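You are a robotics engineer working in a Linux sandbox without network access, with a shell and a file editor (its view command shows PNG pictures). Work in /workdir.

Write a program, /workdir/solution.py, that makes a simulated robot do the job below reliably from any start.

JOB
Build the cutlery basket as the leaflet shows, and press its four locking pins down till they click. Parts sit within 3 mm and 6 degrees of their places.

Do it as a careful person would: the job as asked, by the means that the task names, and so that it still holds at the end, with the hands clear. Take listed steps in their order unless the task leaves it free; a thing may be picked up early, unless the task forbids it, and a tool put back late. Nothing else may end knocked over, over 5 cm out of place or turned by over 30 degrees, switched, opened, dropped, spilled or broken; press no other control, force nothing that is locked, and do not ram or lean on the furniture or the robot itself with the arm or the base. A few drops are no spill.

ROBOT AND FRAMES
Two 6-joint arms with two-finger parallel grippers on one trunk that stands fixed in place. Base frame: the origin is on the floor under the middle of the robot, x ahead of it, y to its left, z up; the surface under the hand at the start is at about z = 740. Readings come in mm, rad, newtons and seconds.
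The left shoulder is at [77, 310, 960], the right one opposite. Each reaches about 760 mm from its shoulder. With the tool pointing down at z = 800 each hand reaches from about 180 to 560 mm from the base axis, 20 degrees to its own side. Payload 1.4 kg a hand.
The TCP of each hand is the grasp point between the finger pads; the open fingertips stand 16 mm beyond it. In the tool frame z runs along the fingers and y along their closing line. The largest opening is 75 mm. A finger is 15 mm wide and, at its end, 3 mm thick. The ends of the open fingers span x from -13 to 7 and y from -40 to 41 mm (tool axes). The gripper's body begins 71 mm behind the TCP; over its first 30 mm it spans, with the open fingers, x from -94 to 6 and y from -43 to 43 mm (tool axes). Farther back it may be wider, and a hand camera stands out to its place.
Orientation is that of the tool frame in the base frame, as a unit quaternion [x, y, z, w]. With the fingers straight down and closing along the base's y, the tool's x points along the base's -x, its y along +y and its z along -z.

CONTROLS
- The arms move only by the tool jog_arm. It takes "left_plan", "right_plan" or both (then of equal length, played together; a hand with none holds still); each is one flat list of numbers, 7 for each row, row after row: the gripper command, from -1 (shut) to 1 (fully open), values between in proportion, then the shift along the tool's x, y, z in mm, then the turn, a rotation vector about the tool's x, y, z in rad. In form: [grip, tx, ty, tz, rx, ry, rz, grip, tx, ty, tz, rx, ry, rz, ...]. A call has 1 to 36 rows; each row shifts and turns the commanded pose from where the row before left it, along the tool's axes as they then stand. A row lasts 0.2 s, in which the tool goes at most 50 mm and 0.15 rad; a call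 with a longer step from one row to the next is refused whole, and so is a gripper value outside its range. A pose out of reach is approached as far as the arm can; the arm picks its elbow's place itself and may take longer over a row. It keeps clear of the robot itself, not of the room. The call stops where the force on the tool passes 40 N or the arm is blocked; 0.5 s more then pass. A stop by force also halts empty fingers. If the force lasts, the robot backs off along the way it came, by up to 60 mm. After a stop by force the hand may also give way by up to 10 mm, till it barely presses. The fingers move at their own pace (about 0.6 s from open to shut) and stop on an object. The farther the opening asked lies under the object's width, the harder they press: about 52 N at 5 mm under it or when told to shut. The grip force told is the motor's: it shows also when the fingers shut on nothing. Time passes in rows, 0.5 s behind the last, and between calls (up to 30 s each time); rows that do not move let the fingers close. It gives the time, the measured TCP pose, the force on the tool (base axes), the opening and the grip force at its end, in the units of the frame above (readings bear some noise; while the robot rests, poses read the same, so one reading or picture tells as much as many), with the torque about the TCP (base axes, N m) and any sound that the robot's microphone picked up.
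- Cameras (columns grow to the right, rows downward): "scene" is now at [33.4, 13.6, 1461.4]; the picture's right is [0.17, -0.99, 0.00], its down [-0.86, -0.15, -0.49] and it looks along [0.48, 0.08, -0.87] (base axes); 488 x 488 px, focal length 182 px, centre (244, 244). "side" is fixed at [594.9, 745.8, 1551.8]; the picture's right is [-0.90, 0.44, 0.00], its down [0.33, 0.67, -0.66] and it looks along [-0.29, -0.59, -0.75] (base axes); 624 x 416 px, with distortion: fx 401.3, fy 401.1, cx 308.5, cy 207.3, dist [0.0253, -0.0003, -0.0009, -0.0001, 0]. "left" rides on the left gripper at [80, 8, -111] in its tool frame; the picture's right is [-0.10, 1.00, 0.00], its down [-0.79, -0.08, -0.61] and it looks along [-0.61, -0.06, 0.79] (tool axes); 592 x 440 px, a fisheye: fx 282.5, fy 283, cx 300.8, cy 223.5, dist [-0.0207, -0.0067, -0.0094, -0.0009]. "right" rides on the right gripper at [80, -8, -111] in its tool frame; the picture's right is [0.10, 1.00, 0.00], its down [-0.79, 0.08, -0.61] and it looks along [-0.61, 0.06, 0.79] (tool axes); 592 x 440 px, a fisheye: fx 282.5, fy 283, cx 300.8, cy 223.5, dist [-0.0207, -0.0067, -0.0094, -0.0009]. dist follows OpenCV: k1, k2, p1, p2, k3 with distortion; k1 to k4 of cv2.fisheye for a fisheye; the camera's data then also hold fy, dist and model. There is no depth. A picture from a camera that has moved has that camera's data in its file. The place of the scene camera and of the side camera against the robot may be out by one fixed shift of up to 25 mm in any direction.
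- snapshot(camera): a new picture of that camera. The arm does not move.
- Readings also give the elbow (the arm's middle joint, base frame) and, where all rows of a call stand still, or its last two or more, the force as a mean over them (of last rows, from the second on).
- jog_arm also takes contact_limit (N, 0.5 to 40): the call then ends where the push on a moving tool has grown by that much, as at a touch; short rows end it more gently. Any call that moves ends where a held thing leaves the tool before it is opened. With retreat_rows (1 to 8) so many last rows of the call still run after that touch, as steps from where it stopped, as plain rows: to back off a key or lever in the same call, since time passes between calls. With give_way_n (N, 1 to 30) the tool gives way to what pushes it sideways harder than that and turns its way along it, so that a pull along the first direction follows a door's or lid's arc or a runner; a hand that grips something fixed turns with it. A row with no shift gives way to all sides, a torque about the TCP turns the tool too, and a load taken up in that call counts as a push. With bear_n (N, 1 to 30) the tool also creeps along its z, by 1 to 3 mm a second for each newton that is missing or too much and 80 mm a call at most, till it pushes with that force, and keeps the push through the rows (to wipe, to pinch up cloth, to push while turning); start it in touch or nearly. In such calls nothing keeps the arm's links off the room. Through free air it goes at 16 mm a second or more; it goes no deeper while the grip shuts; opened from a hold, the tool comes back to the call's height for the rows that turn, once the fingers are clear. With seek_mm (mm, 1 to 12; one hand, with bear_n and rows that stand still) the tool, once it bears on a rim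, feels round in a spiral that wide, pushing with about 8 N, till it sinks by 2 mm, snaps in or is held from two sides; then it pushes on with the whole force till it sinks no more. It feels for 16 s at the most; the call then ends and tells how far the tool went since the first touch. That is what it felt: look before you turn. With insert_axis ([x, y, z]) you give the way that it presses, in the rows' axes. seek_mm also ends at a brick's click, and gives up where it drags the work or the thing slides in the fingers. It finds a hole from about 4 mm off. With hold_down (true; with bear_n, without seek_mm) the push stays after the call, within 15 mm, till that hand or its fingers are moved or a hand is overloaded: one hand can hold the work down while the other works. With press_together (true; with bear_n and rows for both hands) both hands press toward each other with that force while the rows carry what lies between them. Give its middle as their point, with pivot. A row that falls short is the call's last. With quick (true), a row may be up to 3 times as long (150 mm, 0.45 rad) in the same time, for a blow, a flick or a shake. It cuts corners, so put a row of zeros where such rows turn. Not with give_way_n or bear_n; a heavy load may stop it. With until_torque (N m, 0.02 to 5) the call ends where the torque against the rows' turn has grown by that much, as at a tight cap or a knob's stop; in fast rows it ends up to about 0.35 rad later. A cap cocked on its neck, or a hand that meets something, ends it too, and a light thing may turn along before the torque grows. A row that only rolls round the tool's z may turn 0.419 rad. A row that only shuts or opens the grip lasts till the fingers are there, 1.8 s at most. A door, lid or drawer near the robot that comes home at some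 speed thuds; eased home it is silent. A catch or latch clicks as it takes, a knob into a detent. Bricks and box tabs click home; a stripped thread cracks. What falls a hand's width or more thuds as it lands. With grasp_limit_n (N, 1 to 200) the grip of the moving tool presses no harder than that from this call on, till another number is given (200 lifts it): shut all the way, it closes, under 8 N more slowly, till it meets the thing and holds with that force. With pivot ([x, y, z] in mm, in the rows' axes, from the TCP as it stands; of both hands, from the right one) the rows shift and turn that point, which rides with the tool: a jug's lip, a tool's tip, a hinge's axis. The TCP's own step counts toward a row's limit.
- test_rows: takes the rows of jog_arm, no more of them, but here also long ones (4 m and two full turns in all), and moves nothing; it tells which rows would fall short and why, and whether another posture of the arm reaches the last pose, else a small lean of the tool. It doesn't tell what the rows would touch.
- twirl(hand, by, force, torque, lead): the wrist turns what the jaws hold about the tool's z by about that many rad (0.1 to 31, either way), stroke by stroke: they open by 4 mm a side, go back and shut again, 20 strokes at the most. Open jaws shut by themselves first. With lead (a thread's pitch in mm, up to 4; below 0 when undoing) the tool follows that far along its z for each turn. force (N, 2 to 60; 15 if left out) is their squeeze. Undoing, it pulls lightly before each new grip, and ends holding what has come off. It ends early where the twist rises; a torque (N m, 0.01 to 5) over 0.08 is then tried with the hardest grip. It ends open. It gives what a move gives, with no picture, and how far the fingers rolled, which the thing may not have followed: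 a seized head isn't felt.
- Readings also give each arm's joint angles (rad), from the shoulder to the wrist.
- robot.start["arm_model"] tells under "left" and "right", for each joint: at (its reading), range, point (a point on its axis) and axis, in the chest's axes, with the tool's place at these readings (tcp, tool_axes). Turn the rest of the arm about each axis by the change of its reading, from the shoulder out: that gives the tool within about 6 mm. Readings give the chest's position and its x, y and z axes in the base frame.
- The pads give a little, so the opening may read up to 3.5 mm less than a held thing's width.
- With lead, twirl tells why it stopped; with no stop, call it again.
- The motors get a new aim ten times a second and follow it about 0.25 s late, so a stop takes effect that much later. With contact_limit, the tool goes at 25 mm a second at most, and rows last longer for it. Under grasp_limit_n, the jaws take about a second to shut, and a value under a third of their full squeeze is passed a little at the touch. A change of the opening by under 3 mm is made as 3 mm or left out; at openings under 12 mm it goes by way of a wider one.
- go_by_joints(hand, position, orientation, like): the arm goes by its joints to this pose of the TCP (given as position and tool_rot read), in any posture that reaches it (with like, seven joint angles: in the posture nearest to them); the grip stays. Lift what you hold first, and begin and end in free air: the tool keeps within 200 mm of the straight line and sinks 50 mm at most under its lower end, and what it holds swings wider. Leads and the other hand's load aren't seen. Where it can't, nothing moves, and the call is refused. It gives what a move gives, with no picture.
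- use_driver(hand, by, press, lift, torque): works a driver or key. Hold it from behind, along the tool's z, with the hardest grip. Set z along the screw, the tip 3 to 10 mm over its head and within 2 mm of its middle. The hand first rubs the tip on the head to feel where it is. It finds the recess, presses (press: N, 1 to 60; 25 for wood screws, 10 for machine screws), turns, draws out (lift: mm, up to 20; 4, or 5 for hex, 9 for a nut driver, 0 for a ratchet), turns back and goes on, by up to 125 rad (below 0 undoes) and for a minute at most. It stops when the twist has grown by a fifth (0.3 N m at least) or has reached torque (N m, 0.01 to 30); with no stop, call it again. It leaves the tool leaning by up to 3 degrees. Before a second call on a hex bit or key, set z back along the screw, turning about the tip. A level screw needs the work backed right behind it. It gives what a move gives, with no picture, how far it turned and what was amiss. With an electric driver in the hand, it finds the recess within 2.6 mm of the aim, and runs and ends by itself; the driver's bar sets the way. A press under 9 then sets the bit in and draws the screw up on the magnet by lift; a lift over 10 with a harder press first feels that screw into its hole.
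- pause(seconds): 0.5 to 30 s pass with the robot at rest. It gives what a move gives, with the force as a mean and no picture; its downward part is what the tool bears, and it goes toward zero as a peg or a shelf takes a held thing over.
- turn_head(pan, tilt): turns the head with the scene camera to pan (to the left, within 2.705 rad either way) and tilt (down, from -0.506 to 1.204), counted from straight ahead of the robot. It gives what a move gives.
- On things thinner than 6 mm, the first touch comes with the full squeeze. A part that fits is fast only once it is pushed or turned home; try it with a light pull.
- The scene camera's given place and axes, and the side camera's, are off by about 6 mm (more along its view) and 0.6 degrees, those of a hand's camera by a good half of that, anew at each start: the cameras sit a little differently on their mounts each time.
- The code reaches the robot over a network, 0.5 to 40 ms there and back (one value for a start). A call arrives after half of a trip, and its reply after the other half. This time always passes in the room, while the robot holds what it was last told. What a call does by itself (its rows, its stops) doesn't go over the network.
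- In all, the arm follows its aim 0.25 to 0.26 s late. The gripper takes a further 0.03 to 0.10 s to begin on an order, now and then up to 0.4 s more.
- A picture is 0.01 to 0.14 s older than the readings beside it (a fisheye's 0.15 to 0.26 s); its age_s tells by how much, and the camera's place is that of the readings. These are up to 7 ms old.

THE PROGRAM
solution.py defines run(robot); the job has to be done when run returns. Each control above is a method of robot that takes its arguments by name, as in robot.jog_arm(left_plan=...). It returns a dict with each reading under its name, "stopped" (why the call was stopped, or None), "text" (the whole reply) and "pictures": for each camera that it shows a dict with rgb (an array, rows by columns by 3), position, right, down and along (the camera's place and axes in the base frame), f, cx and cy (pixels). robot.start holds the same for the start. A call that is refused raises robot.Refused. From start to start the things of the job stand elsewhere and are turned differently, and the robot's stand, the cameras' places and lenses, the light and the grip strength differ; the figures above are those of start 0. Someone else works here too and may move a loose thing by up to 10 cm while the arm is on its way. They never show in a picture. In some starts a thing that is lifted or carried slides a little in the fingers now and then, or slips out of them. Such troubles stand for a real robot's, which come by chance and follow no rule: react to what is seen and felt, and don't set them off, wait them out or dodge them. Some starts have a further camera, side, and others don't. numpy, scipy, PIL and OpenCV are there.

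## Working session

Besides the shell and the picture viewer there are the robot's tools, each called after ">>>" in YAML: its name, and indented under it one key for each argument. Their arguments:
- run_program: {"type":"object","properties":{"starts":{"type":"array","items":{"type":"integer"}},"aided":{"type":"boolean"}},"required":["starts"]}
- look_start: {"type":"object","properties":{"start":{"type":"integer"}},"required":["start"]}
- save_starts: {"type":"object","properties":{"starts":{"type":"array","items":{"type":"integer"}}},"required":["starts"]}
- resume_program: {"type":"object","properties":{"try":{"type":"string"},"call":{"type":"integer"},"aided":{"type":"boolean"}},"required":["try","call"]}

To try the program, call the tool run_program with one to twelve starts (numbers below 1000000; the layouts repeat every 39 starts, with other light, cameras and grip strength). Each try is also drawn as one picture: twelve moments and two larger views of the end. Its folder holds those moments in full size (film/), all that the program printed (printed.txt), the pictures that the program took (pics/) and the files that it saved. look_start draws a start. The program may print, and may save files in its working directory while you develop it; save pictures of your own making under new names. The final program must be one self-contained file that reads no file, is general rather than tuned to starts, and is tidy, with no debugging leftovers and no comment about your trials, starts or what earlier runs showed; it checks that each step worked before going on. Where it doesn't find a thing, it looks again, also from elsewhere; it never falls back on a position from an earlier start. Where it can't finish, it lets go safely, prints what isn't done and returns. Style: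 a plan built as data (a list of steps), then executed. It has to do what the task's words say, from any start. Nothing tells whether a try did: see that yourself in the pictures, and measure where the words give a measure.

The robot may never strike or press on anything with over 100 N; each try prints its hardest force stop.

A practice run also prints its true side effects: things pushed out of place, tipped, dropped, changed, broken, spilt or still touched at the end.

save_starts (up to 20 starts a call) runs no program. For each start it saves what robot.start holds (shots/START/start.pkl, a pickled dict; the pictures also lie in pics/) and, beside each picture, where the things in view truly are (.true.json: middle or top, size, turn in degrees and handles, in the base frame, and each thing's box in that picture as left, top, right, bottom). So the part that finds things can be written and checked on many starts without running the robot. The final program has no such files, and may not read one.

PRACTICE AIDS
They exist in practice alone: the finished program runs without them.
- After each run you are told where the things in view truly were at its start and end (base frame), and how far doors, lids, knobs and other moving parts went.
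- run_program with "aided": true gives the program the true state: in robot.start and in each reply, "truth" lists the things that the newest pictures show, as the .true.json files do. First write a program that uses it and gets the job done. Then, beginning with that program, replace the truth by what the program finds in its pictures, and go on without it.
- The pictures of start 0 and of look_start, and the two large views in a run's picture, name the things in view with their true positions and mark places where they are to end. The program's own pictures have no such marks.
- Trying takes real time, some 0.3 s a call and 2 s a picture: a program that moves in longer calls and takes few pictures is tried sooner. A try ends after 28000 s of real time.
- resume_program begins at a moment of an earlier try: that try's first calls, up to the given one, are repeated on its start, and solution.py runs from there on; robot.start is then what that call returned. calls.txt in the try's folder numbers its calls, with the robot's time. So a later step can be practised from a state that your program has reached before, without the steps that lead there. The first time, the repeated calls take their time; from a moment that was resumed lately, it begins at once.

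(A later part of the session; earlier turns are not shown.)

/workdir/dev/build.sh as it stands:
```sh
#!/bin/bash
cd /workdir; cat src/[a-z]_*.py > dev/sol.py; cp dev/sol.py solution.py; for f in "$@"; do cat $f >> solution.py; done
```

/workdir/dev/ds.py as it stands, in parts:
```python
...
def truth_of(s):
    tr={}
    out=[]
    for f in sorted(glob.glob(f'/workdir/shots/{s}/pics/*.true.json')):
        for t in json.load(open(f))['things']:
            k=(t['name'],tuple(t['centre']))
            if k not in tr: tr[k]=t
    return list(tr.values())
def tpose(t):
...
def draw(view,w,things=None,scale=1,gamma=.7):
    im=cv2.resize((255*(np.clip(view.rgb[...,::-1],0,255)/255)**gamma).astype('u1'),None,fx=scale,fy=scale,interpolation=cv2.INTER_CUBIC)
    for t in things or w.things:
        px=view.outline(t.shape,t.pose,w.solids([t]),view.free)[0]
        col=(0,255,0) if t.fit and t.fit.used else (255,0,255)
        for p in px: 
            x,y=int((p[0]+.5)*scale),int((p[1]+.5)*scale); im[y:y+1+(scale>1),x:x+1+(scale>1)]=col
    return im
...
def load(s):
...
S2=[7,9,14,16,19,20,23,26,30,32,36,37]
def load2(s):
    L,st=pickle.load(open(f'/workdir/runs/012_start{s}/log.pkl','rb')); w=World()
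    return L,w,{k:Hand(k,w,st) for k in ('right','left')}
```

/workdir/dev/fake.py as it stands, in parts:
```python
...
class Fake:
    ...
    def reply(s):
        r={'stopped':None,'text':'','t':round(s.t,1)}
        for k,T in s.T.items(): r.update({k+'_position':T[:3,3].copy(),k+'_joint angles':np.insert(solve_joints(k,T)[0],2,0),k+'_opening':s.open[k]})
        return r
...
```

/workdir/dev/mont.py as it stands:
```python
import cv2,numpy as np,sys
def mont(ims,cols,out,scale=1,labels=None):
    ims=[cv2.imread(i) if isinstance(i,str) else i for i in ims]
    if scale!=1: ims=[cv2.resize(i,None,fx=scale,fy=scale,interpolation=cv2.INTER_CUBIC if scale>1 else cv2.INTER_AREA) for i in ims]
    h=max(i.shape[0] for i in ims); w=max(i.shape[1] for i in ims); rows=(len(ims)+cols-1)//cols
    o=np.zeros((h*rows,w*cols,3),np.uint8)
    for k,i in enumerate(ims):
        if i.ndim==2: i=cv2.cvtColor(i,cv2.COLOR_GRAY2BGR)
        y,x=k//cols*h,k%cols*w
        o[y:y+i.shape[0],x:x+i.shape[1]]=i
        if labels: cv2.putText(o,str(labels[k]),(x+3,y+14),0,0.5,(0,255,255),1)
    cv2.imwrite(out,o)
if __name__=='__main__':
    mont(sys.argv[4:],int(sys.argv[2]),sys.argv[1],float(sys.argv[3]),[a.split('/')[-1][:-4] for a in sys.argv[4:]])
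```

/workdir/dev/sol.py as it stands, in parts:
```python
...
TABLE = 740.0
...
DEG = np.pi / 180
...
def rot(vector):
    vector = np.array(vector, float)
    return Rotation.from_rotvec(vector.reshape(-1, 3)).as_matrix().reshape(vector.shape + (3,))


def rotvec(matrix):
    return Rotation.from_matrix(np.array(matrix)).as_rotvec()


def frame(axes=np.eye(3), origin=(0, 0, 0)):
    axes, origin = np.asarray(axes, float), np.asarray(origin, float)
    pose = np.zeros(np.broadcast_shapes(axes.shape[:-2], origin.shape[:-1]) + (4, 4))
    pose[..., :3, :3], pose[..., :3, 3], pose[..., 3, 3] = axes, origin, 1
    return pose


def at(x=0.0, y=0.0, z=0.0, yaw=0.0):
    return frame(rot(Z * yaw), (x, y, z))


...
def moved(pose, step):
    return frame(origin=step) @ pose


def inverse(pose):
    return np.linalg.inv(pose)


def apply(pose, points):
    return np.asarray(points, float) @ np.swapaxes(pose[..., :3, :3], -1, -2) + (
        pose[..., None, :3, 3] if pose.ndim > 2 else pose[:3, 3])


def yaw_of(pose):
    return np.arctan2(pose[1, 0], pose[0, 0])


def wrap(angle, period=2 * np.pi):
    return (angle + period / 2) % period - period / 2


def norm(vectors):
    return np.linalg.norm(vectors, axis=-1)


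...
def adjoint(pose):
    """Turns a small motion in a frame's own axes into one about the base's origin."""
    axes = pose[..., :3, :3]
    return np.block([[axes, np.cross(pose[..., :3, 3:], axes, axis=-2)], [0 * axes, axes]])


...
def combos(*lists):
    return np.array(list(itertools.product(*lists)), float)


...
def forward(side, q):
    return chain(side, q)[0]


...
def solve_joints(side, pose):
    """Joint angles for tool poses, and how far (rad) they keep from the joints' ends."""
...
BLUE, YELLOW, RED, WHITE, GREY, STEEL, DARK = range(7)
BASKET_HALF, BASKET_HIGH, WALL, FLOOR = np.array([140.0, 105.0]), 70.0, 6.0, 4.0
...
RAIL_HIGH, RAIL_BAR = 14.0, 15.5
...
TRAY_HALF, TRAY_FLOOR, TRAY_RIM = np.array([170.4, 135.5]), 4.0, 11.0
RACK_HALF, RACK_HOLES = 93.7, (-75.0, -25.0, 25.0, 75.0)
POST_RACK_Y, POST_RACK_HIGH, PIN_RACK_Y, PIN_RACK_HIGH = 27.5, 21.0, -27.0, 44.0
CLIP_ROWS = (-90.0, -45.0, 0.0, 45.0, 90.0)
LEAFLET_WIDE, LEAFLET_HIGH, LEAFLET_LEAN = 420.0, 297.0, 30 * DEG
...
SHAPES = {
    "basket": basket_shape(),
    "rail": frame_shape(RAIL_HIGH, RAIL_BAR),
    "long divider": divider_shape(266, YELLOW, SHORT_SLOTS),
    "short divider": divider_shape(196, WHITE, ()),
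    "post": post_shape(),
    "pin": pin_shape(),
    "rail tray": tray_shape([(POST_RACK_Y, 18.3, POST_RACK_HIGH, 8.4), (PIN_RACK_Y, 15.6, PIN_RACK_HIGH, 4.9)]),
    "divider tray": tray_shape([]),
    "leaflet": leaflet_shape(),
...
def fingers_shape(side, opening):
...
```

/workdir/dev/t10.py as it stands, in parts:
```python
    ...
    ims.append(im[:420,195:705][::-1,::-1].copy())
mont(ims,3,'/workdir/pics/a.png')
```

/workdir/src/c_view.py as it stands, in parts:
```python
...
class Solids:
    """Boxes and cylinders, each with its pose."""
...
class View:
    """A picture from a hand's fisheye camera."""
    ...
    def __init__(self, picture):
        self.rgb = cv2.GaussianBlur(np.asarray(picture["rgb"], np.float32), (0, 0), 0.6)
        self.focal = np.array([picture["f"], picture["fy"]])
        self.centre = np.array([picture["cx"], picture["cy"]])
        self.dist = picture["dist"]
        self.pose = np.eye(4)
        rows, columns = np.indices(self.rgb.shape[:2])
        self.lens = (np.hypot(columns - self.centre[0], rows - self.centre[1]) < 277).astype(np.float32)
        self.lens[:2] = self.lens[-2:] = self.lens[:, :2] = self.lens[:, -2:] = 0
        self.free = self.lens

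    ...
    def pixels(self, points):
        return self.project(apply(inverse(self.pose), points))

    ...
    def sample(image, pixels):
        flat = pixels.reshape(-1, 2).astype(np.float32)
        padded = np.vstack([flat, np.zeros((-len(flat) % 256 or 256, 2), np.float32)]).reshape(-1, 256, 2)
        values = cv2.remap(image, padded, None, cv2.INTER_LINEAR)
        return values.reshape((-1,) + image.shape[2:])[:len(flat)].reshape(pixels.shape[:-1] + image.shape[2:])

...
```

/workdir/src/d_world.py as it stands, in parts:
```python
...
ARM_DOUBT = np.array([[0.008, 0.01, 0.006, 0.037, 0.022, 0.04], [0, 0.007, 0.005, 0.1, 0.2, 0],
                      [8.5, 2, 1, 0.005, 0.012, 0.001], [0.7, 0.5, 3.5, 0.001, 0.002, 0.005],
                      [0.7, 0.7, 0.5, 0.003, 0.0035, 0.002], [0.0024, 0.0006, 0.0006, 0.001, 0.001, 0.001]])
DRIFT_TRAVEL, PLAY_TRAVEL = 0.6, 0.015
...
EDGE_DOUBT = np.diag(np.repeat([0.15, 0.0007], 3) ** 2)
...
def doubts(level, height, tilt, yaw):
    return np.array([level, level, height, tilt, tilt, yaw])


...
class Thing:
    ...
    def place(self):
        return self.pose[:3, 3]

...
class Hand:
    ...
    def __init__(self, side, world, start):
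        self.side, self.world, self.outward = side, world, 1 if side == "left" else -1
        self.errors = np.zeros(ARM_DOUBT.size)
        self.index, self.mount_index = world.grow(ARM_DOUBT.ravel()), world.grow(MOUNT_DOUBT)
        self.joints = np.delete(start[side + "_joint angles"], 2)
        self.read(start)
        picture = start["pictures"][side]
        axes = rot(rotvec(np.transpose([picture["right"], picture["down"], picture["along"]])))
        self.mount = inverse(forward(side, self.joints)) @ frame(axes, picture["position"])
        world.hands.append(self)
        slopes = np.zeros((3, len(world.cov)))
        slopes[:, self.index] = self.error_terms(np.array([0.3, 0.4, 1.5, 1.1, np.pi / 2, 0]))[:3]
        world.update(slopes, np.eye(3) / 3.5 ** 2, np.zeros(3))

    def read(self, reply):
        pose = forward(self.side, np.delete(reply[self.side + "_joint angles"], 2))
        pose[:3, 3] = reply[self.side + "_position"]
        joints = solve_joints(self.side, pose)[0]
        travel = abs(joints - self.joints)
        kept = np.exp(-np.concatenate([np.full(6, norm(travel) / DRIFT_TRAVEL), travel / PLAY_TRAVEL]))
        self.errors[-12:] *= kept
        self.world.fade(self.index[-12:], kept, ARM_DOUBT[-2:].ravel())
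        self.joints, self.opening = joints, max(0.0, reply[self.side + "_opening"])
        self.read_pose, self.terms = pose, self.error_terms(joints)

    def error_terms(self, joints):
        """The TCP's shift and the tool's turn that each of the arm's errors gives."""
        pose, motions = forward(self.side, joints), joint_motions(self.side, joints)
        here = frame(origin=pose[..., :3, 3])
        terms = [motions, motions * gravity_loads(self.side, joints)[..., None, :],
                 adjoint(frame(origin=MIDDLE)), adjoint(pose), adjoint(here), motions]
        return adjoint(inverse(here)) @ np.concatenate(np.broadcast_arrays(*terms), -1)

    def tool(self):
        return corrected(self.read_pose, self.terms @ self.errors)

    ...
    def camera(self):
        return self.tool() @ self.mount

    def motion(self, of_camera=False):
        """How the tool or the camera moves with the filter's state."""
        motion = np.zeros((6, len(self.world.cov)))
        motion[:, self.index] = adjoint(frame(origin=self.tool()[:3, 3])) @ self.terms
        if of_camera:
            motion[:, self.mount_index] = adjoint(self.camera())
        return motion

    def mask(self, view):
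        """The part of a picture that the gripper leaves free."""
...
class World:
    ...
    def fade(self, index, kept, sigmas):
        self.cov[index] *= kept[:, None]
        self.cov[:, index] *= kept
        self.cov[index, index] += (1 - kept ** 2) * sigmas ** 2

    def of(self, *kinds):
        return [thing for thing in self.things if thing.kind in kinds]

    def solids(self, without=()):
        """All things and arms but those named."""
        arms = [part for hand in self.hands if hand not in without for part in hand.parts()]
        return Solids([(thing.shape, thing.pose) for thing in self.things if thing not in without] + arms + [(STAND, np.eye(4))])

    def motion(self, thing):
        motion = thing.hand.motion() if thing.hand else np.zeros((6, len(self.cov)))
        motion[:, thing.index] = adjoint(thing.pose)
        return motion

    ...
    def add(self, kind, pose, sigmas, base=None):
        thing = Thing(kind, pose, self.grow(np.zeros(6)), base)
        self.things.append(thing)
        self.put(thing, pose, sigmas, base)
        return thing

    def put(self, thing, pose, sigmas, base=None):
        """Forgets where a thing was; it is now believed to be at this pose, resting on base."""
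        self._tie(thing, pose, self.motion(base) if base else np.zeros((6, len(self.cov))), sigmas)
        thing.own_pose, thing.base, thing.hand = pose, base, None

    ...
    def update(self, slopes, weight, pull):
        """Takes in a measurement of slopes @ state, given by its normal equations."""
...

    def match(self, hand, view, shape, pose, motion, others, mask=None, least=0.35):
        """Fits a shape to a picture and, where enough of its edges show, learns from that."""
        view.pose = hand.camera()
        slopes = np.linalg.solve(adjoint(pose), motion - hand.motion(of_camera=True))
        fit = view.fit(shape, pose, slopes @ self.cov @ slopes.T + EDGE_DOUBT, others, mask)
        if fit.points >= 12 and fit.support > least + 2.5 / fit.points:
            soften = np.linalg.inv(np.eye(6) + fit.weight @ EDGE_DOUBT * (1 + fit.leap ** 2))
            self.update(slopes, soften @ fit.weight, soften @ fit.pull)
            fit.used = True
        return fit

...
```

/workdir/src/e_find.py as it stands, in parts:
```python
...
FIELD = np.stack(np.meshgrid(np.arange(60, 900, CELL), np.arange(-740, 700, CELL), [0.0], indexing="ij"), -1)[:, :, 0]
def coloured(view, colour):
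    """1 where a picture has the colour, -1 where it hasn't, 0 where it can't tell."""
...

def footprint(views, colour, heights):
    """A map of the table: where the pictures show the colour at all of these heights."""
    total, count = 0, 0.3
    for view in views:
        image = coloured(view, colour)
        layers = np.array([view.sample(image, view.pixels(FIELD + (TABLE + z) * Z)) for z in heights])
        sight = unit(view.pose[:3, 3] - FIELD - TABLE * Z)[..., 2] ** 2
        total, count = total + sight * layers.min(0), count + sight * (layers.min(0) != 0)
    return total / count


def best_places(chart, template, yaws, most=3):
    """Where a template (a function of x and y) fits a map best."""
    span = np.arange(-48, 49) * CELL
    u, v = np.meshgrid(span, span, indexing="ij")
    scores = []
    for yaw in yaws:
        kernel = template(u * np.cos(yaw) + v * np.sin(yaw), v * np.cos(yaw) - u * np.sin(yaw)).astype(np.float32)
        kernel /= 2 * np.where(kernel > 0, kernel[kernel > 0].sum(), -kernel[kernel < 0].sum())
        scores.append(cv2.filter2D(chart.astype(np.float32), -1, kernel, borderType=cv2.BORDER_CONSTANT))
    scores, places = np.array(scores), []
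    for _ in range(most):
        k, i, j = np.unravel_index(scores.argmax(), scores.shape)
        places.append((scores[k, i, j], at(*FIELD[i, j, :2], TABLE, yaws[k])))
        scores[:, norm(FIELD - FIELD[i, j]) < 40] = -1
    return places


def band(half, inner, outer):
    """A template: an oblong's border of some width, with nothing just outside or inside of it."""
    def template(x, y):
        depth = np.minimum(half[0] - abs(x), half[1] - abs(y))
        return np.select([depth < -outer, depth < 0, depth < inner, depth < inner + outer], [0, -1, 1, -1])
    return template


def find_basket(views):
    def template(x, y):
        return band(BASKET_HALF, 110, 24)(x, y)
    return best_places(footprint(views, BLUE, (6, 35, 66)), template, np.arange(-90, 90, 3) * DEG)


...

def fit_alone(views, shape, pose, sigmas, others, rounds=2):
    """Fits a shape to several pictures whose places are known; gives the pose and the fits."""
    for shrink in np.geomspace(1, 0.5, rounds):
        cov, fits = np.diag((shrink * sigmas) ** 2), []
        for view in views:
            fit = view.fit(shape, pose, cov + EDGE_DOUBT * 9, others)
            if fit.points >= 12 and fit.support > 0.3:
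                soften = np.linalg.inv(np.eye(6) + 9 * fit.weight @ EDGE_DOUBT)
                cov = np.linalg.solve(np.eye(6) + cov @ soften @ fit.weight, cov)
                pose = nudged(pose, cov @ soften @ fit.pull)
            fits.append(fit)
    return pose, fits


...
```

```bash
cd /workdir; python3 - <<'E'
p='src/d_world.py'; s=open(p).read()
a=s.index("        self.joints = np.delete(start"); b=s.index("    def error_terms(")
s=s[:a]+'''        self.joints = np.delete(start[side + "_joint angles"], 2)
        self.read(start)
        self.mount = self.told_mount = inverse(self.read_pose) @ View(start["pictures"][side]).told_pose
        world.hands.append(self)
        slopes = np.zeros((3, len(world.cov)))
        slopes[:, self.index] = self.error_terms(np.array([0.3, 0.4, 1.5, 1.1, np.pi / 2, 0]))[:3]
        world.update(slopes, np.eye(3) / 3.5 ** 2, np.zeros(3))

    def read(self, reply):
        pose = forward(self.side, np.delete(reply[self.side + "_joint angles"], 2))
        pose[:3, 3] = reply[self.side + "_position"]
        self._arrive(pose, max(0.0, reply[self.side + "_opening"]))

    def recall(self, view):
        """Takes the arm to be where it was when it took a picture."""
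        self._arrive(view.told_pose @ inverse(self.told_mount), view.opening)
        view.pose = self.camera()

    def _arrive(self, pose, opening):
        joints = solve_joints(self.side, pose)[0]
        travel = abs(joints - self.joints)
        kept = np.exp(-np.concatenate([np.full(6, norm(travel) / DRIFT_TRAVEL), travel / PLAY_TRAVEL]))
        self.errors[-12:] *= kept
        self.world.fade(self.index[-12:], kept, ARM_DOUBT[-2:].ravel())
        self.joints, self.opening, self.read_pose, self.terms = joints, opening, pose, self.error_terms(joints)

'''+s[b:]
a=s.index("    def match(self")
s=s[:a]+'''    def match(self, view, shape, pose, motion, others, mask=None, least=0.35):
        """Fits a shape to a picture and, where enough of its edges show, learns from that."""
        view.pose = view.hand.camera()
        slopes = np.linalg.solve(adjoint(pose), motion - view.hand.motion(of_camera=True))
        fit = view.fit(shape, pose, slopes @ self.cov @ slopes.T + EDGE_DOUBT, others, mask)
        if fit.points >= 12 and fit.support > least + 2.5 / fit.points:
            soften = np.linalg.inv(np.eye(6) + fit.weight @ EDGE_DOUBT * (1 + fit.leap ** 2))
            self.update(slopes, soften @ fit.weight, soften @ fit.pull)
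            fit.used = True
        return fit

    def match_thing(self, view, thing, least=0.35):
        return self.match(view, thing.shape, thing.pose, self.motion(thing), self.solids([thing, view.hand]), None, least)

    def view_of(self, hand, picture):
        """A picture just taken; the fingers in it tell how the camera sits."""
        view = View(picture)
        view.hand, view.opening = hand, hand.opening
        hand.recall(view)
        held = Solids([(thing.shape, thing.pose) for thing in self.things if thing.hand is hand])
        self.match(view, fingers_shape(hand.side, hand.opening), hand.tool(), hand.motion(), held, view.lens, 0.45)
        view.free, view.pose = hand.mask(view), hand.camera()
        return view

    def see(self, view, things):
        view.hand.recall(view)
        for thing in things:
            for _ in range(3):
                thing.fit = self.match_thing(view, thing)
                if not thing.fit.used or thing.fit.leap < 3:
                    break
        view.pose = view.hand.camera()


'''
open(p,'w').write(s)
p='src/c_view.py'; s=open(p).read()
s=s.replace('''        self.pose = np.eye(4)
''','''        axes = rot(rotvec(np.transpose([picture["right"], picture["down"], picture["along"]])))
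        self.pose = self.told_pose = frame(axes, picture["position"])
        self.hand, self.opening = None, 0.0
''')
open(p,'w').write(s)

p='src/e_find.py'; s=open(p).read()
a=s.index("def footprint("); b=s.index("def best_places(")
s=s[:a]+'''def footprint(view, colour, heights):
    """A map of the table: where a picture shows the colour at all of these heights."""
    image = coloured(view, colour)
    return np.min([view.sample(image, view.pixels(FIELD + (TABLE + z) * Z)) for z in heights], 0)


'''+s[b:]
a=s.index("def find_basket("); b=s.index("def fit_alone(")
s=s[:a]+'''def basket_guesses(view):
    chart, template = footprint(view, BLUE, (6, 35, 66)), band(BASKET_HALF, 110, 24)
    return [place for yaw in (0, 90) for place in best_places(chart, template, (yaw + np.arange(-45, 45, 3)) * DEG, 1)]


def rail_guesses(view):
    chart = footprint(view, BLUE, (TRAY_FLOOR + RAIL_HIGH - 3,))
    places = best_places(chart, band(BASKET_HALF + 1, RAIL_BAR + 2, 14), np.arange(-90, 90, 2) * DEG, 2)
    return [(score, moved(pose, TRAY_FLOOR * Z)) for score, pose in places]


def divider_guesses(view):
    """The two yellow dividers stand side by side; the guess is for the one next to the tray's middle."""
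    def template(x, y):
        off = np.minimum(abs(y), abs(y - CLIP_ROWS[0] + CLIP_ROWS[1]))
        return np.select([(off < 5) & (abs(x) < 130), (off < 35) & (abs(x) < 160) & ((off > 10) | (abs(x) > 138))], [1, -1])
    places = best_places(footprint(view, YELLOW, (30, 52, 74)), template, np.arange(-40, 40, 2) * DEG, 1)
    return [(score, moved(pose, TRAY_FLOOR * Z)) for score, pose in places]


def leaflet_guesses(view):
    """The sheet is brighter than what lies round it."""
    shape, light = SHAPES["leaflet"], np.log(view.rgb.min(-1) + 20)
    places = combos(np.arange(450, 850, 7), np.arange(-350, 250, 14), np.arange(-6, 7, 3) * DEG)
    poses = frame(rot(places[:, 2:] * Z) @ rot(LEAFLET_LEAN * Y), np.insert(places[:, :2], 2, TABLE + 2, axis=1))
    edges = shape.edges[::2]
    inside, outside = (view.pixels(apply(poses, edges[:, :3] + way * edges[:, 9:12])) for way in (-5, 6))
    seen = view.sample(view.free, inside) * view.sample(view.free, outside)
    scores = (seen * np.clip(view.sample(light, inside) - view.sample(light, outside), -0.3, 0.3)).sum(1) / (0.3 * len(edges))
    return [(scores.max(), poses[scores.argmax()])]


GUESSES = {"basket": basket_guesses, "rail": rail_guesses, "long divider": divider_guesses, "leaflet": leaflet_guesses}


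def discover(world, views, thing):
    """Puts a thing where the pictures show it best, and tells whether they do."""
    sigmas = doubts(16, 0.2, 0.0005, 0.05) if thing.kind != "leaflet" else np.array([14, 20, 8, 0.03, 0.02, 0.03])
    guesses = []
    for view in views:
        view.hand.recall(view)
        guesses += [(score, pose, view) for score, pose in GUESSES[thing.kind](view)]
    trials = []
    for score, pose, view in sorted(guesses, key=lambda guess: -guess[0])[:5]:
        view.hand.recall(view)
        world.put(thing, pose, sigmas, riders=True)
        fit = world.match_thing(view, thing, least=1)
        trials.append((score + fit.support * fit.points / (fit.points + 15), pose, view))
    merit, pose, view = max(trials, key=lambda trial: trial[0])
    world.put(thing, pose, sigmas, riders=True)
    if merit > 0.75:
        world.see(view, [thing])
    return merit


'''+s[b:]
s=s.replace("world.put(thing, pose, sigmas, riders=True)","world.put(thing, pose, sigmas)")
open(p,'w').write(s)
E
dev/build.sh; cd dev; cat > t11.py <<'E'
from ds import *
OUT={}
for s in S2:
    L,w,H=load2(s); tr={tpose(t)[0]:tpose(t)[1] for t in truth_of(s)}; o=[]; V=[]
    d=sorted([t for t in truth_of(s) if t['name']=='long divider'],key=lambda t:t['centre'][1])[1]; tr['long divider']=tpose(d)[1]
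    t0=time.time()
    for side,r,p,_ in L[:7]:
        H[side].read(r); V.append(w.view_of(H[side],p))
    for k in ('basket','rail','long divider','leaflet'):
        t=w.add(k,at(0,0,0),np.ones(6)); o.append(f"{k[:2]} {discover(w,V,t):.2f}")
        if k=='long divider':
            tray=w.add('divider tray',t.pose@at(0,45,-4),doubts(1.5,.1,.0003,.01),t)
            for y in (-90,0,45,90): w.add('long divider' if y<0 else 'short divider',tray.pose@at(0,y,4),doubts(1.5,.3,.02,.01),t)
        if k=='rail':
            tray=w.add('rail tray',t.pose@at(0,0,-4),doubts(2,.1,.0003,.02),t)
            for x in RACK_HOLES: w.add('pin',tray.pose@at(x,PIN_RACK_Y,8),doubts(.7,.5,.03,.001),tray)
        for v in V: w.see(v,w.things[w.things.index(t):])
    for side,r,p,_ in L[7:]:
        H[side].read(r); V.append(w.view_of(H[side],p)); w.see(V[-1],w.things)
    for k in ('basket','rail','long divider'):
        P=w.of(k)[0].pose; o.append(f"{P[:2,3]-tr[k][:2,3]} {np.degrees(wrap(yaw_of(P)-yaw_of(tr[k]),np.pi)):.1f}")
    P=w.of('leaflet')[0].pose
    print(s,round(time.time()-t0,1),*o,P[:3,3]-[w.of('rail')[0].place[0],0,0],np.degrees([yaw_of(P),np.arccos(P[2,2])]))
    OUT[s]=([(v.pose,np.packbits(v.free>0)) for v in V],[(t.kind,t.pose) for t in w.things])
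    if s==S2[3]: mont([draw(V[i],w) for i in (1,2,5,8,11,12)],3,'/workdir/pics/a.png')
pickle.dump(OUT,open('views2.pkl','wb'))
E
python3 t11.py
```

```text
7 8.7 ba 1.39 ra 1.48 lo 1.70 le 1.17 [ 0.45 -1.7 ] -0.3 [-1.61 -2.07] -0.3 [ 1.32 -0.71] 0.1 [213.76 -80.19 747.03] [-1.86 29.24]
9 8.8 ba 1.29 ra 1.42 lo 1.72 le 1.25 [ 1.07 -2.89] 0.2 [-0.95 -4.34] -0.1 [ 2.75 -2.24] -0.4 [ 209.64 -127.02  747.97] [ 0.31 29.59]
14 8.5 ba 1.46 ra 1.58 lo 1.66 le 1.12 [-1.4   1.87] 0.5 [-0.94  0.81] 0.4 [-2.7   0.52] 0.3 [ 211.13 -170.84  747.73] [-3.23 29.38]
16 8.5 ba 1.43 ra 1.53 lo 1.70 le 1.37 [-3.86  0.79] -0.1 [-5.07 -0.5 ] -0.5 [-2.47 -0.49] -0.1 [ 194.42 -271.13  746.94] [ 0.13 29.89]
19 8.8 ba 1.61 ra 1.60 lo 1.79 le 1.14 [ 2.35 -0.45] -0.5 [ 0.46 -1.37] 0.4 [ 2.77 -0.05] -0.2 [245.55 -61.59 748.75] [ 1.57 29.26]
20 8.5 ba 1.43 ra 1.69 lo 1.69 le 1.24 [-1.36 -1.4 ] -0.5 [-3.75 -1.59] -0.0 [-0.32 -0.95] -0.6 [ 236.68 -177.53  748.55] [ 3.44 30.08]
23 8.7 ba 1.35 ra 1.48 lo 1.73 le 1.52 [-1.76 -0.63] -0.0 [-1.65 -1.93] 0.2 [-0.99  0.75] -0.0 [ 207.08 -182.78  747.04] [-1.42 29.77]
26 8.5 ba 1.49 ra 1.52 lo 1.73 le 1.16 [-0.84  1.25] 0.0 [-0.48  0.15] 0.1 [-0.48  2.72] 0.4 [221.5  -68.68 747.44] [-4.46 29.76]
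30 8.7 ba 1.36 ra 1.56 lo 1.79 le 1.26 [0.11 7.3 ] 0.4 [0.64 6.05] 0.1 [-0.59  8.7 ] 0.0 [209.23  13.92 747.55] [ 4.08 29.5 ]
32 8.4 ba 1.33 ra 1.63 lo 1.65 le 1.14 [-3.12 -0.01] -0.6 [-4.49 -1.47] -0.5 [-2.32  0.96] -0.7 [ 217.62 -132.72  747.86] [ 4.03 29.22]
36 8.7 ba 1.41 ra 1.55 lo 1.70 le 1.21 [-0.05 -0.54] -0.6 [-2.16 -1.71] -0.5 [ 0.18 -0.94] 0.0 [ 210.79 -143.26  748.13] [ 5.47 29.01]
37 8.8 ba 1.41 ra 1.57 lo 1.73 le 1.21 [ 1.35 -1.92] -0.5 [-0.61 -3.21] -0.1 [ 2.67 -1.3 ] 0.3 [ 224.45 -142.02  745.56] [-3.46 28.9 ]
```

```bash
cd /workdir/dev; cat >> ds.py <<'E'
def views2(s):
    L,_=pickle.load(open(f'/workdir/runs/012_start{s}/log.pkl','rb')); V,T=pickle.load(open('/workdir/dev/views2.pkl','rb'))[s]; out=[]
    for l,(p,f) in zip(L,V):
        v=View(l[2]); v.pose=p; v.free=np.unpackbits(f).reshape(440,592).astype('f4'); v.side=l[0]; v.raw=l[2]['rgb']; out.append(v)
    tr=truth_of(s); rail=[tpose(t)[1] for t in tr if t['name']=='top rail'][0]; C=[p for k,p in T if k=='rail'][0]@inverse(rail)
    posts=[(apply(C,t['centre']),t['tilt']) for t in tr if t['name']=='corner post']
    return out,T,posts
E
python3 - <<'E'
from ds import *
ims=[]
for s in S2:
    V,T,posts=views2(s)
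    for c,tilt in posts:
        if abs(c[2]-784)<1.5 and tilt==0: continue
        vs=sorted([v for v in V if v.side=='right' and v.sample(cv2.erode(v.free,np.ones((25,25))),v.pixels(c))>.5],key=lambda v:norm(v.pose[:3,3]-c))
        for v in vs[:3:2]:
            u=v.pixels(c); k=1.1*norm(v.pose[:3,3]-c)/282
            im=cv2.warpAffine(v.raw[...,::-1],np.array([[k,0,64-k*u[0]],[0,k,64-k*u[1]]]),(128,128),flags=cv2.INTER_CUBIC); cv2.putText(im,f"{s} {len(vs)} {tilt}",(2,12),0,.4,(0,255,255)); ims.append(im)
mont(ims,10,'/workdir/pics/a.png')
E
```

```text
(no output)
```

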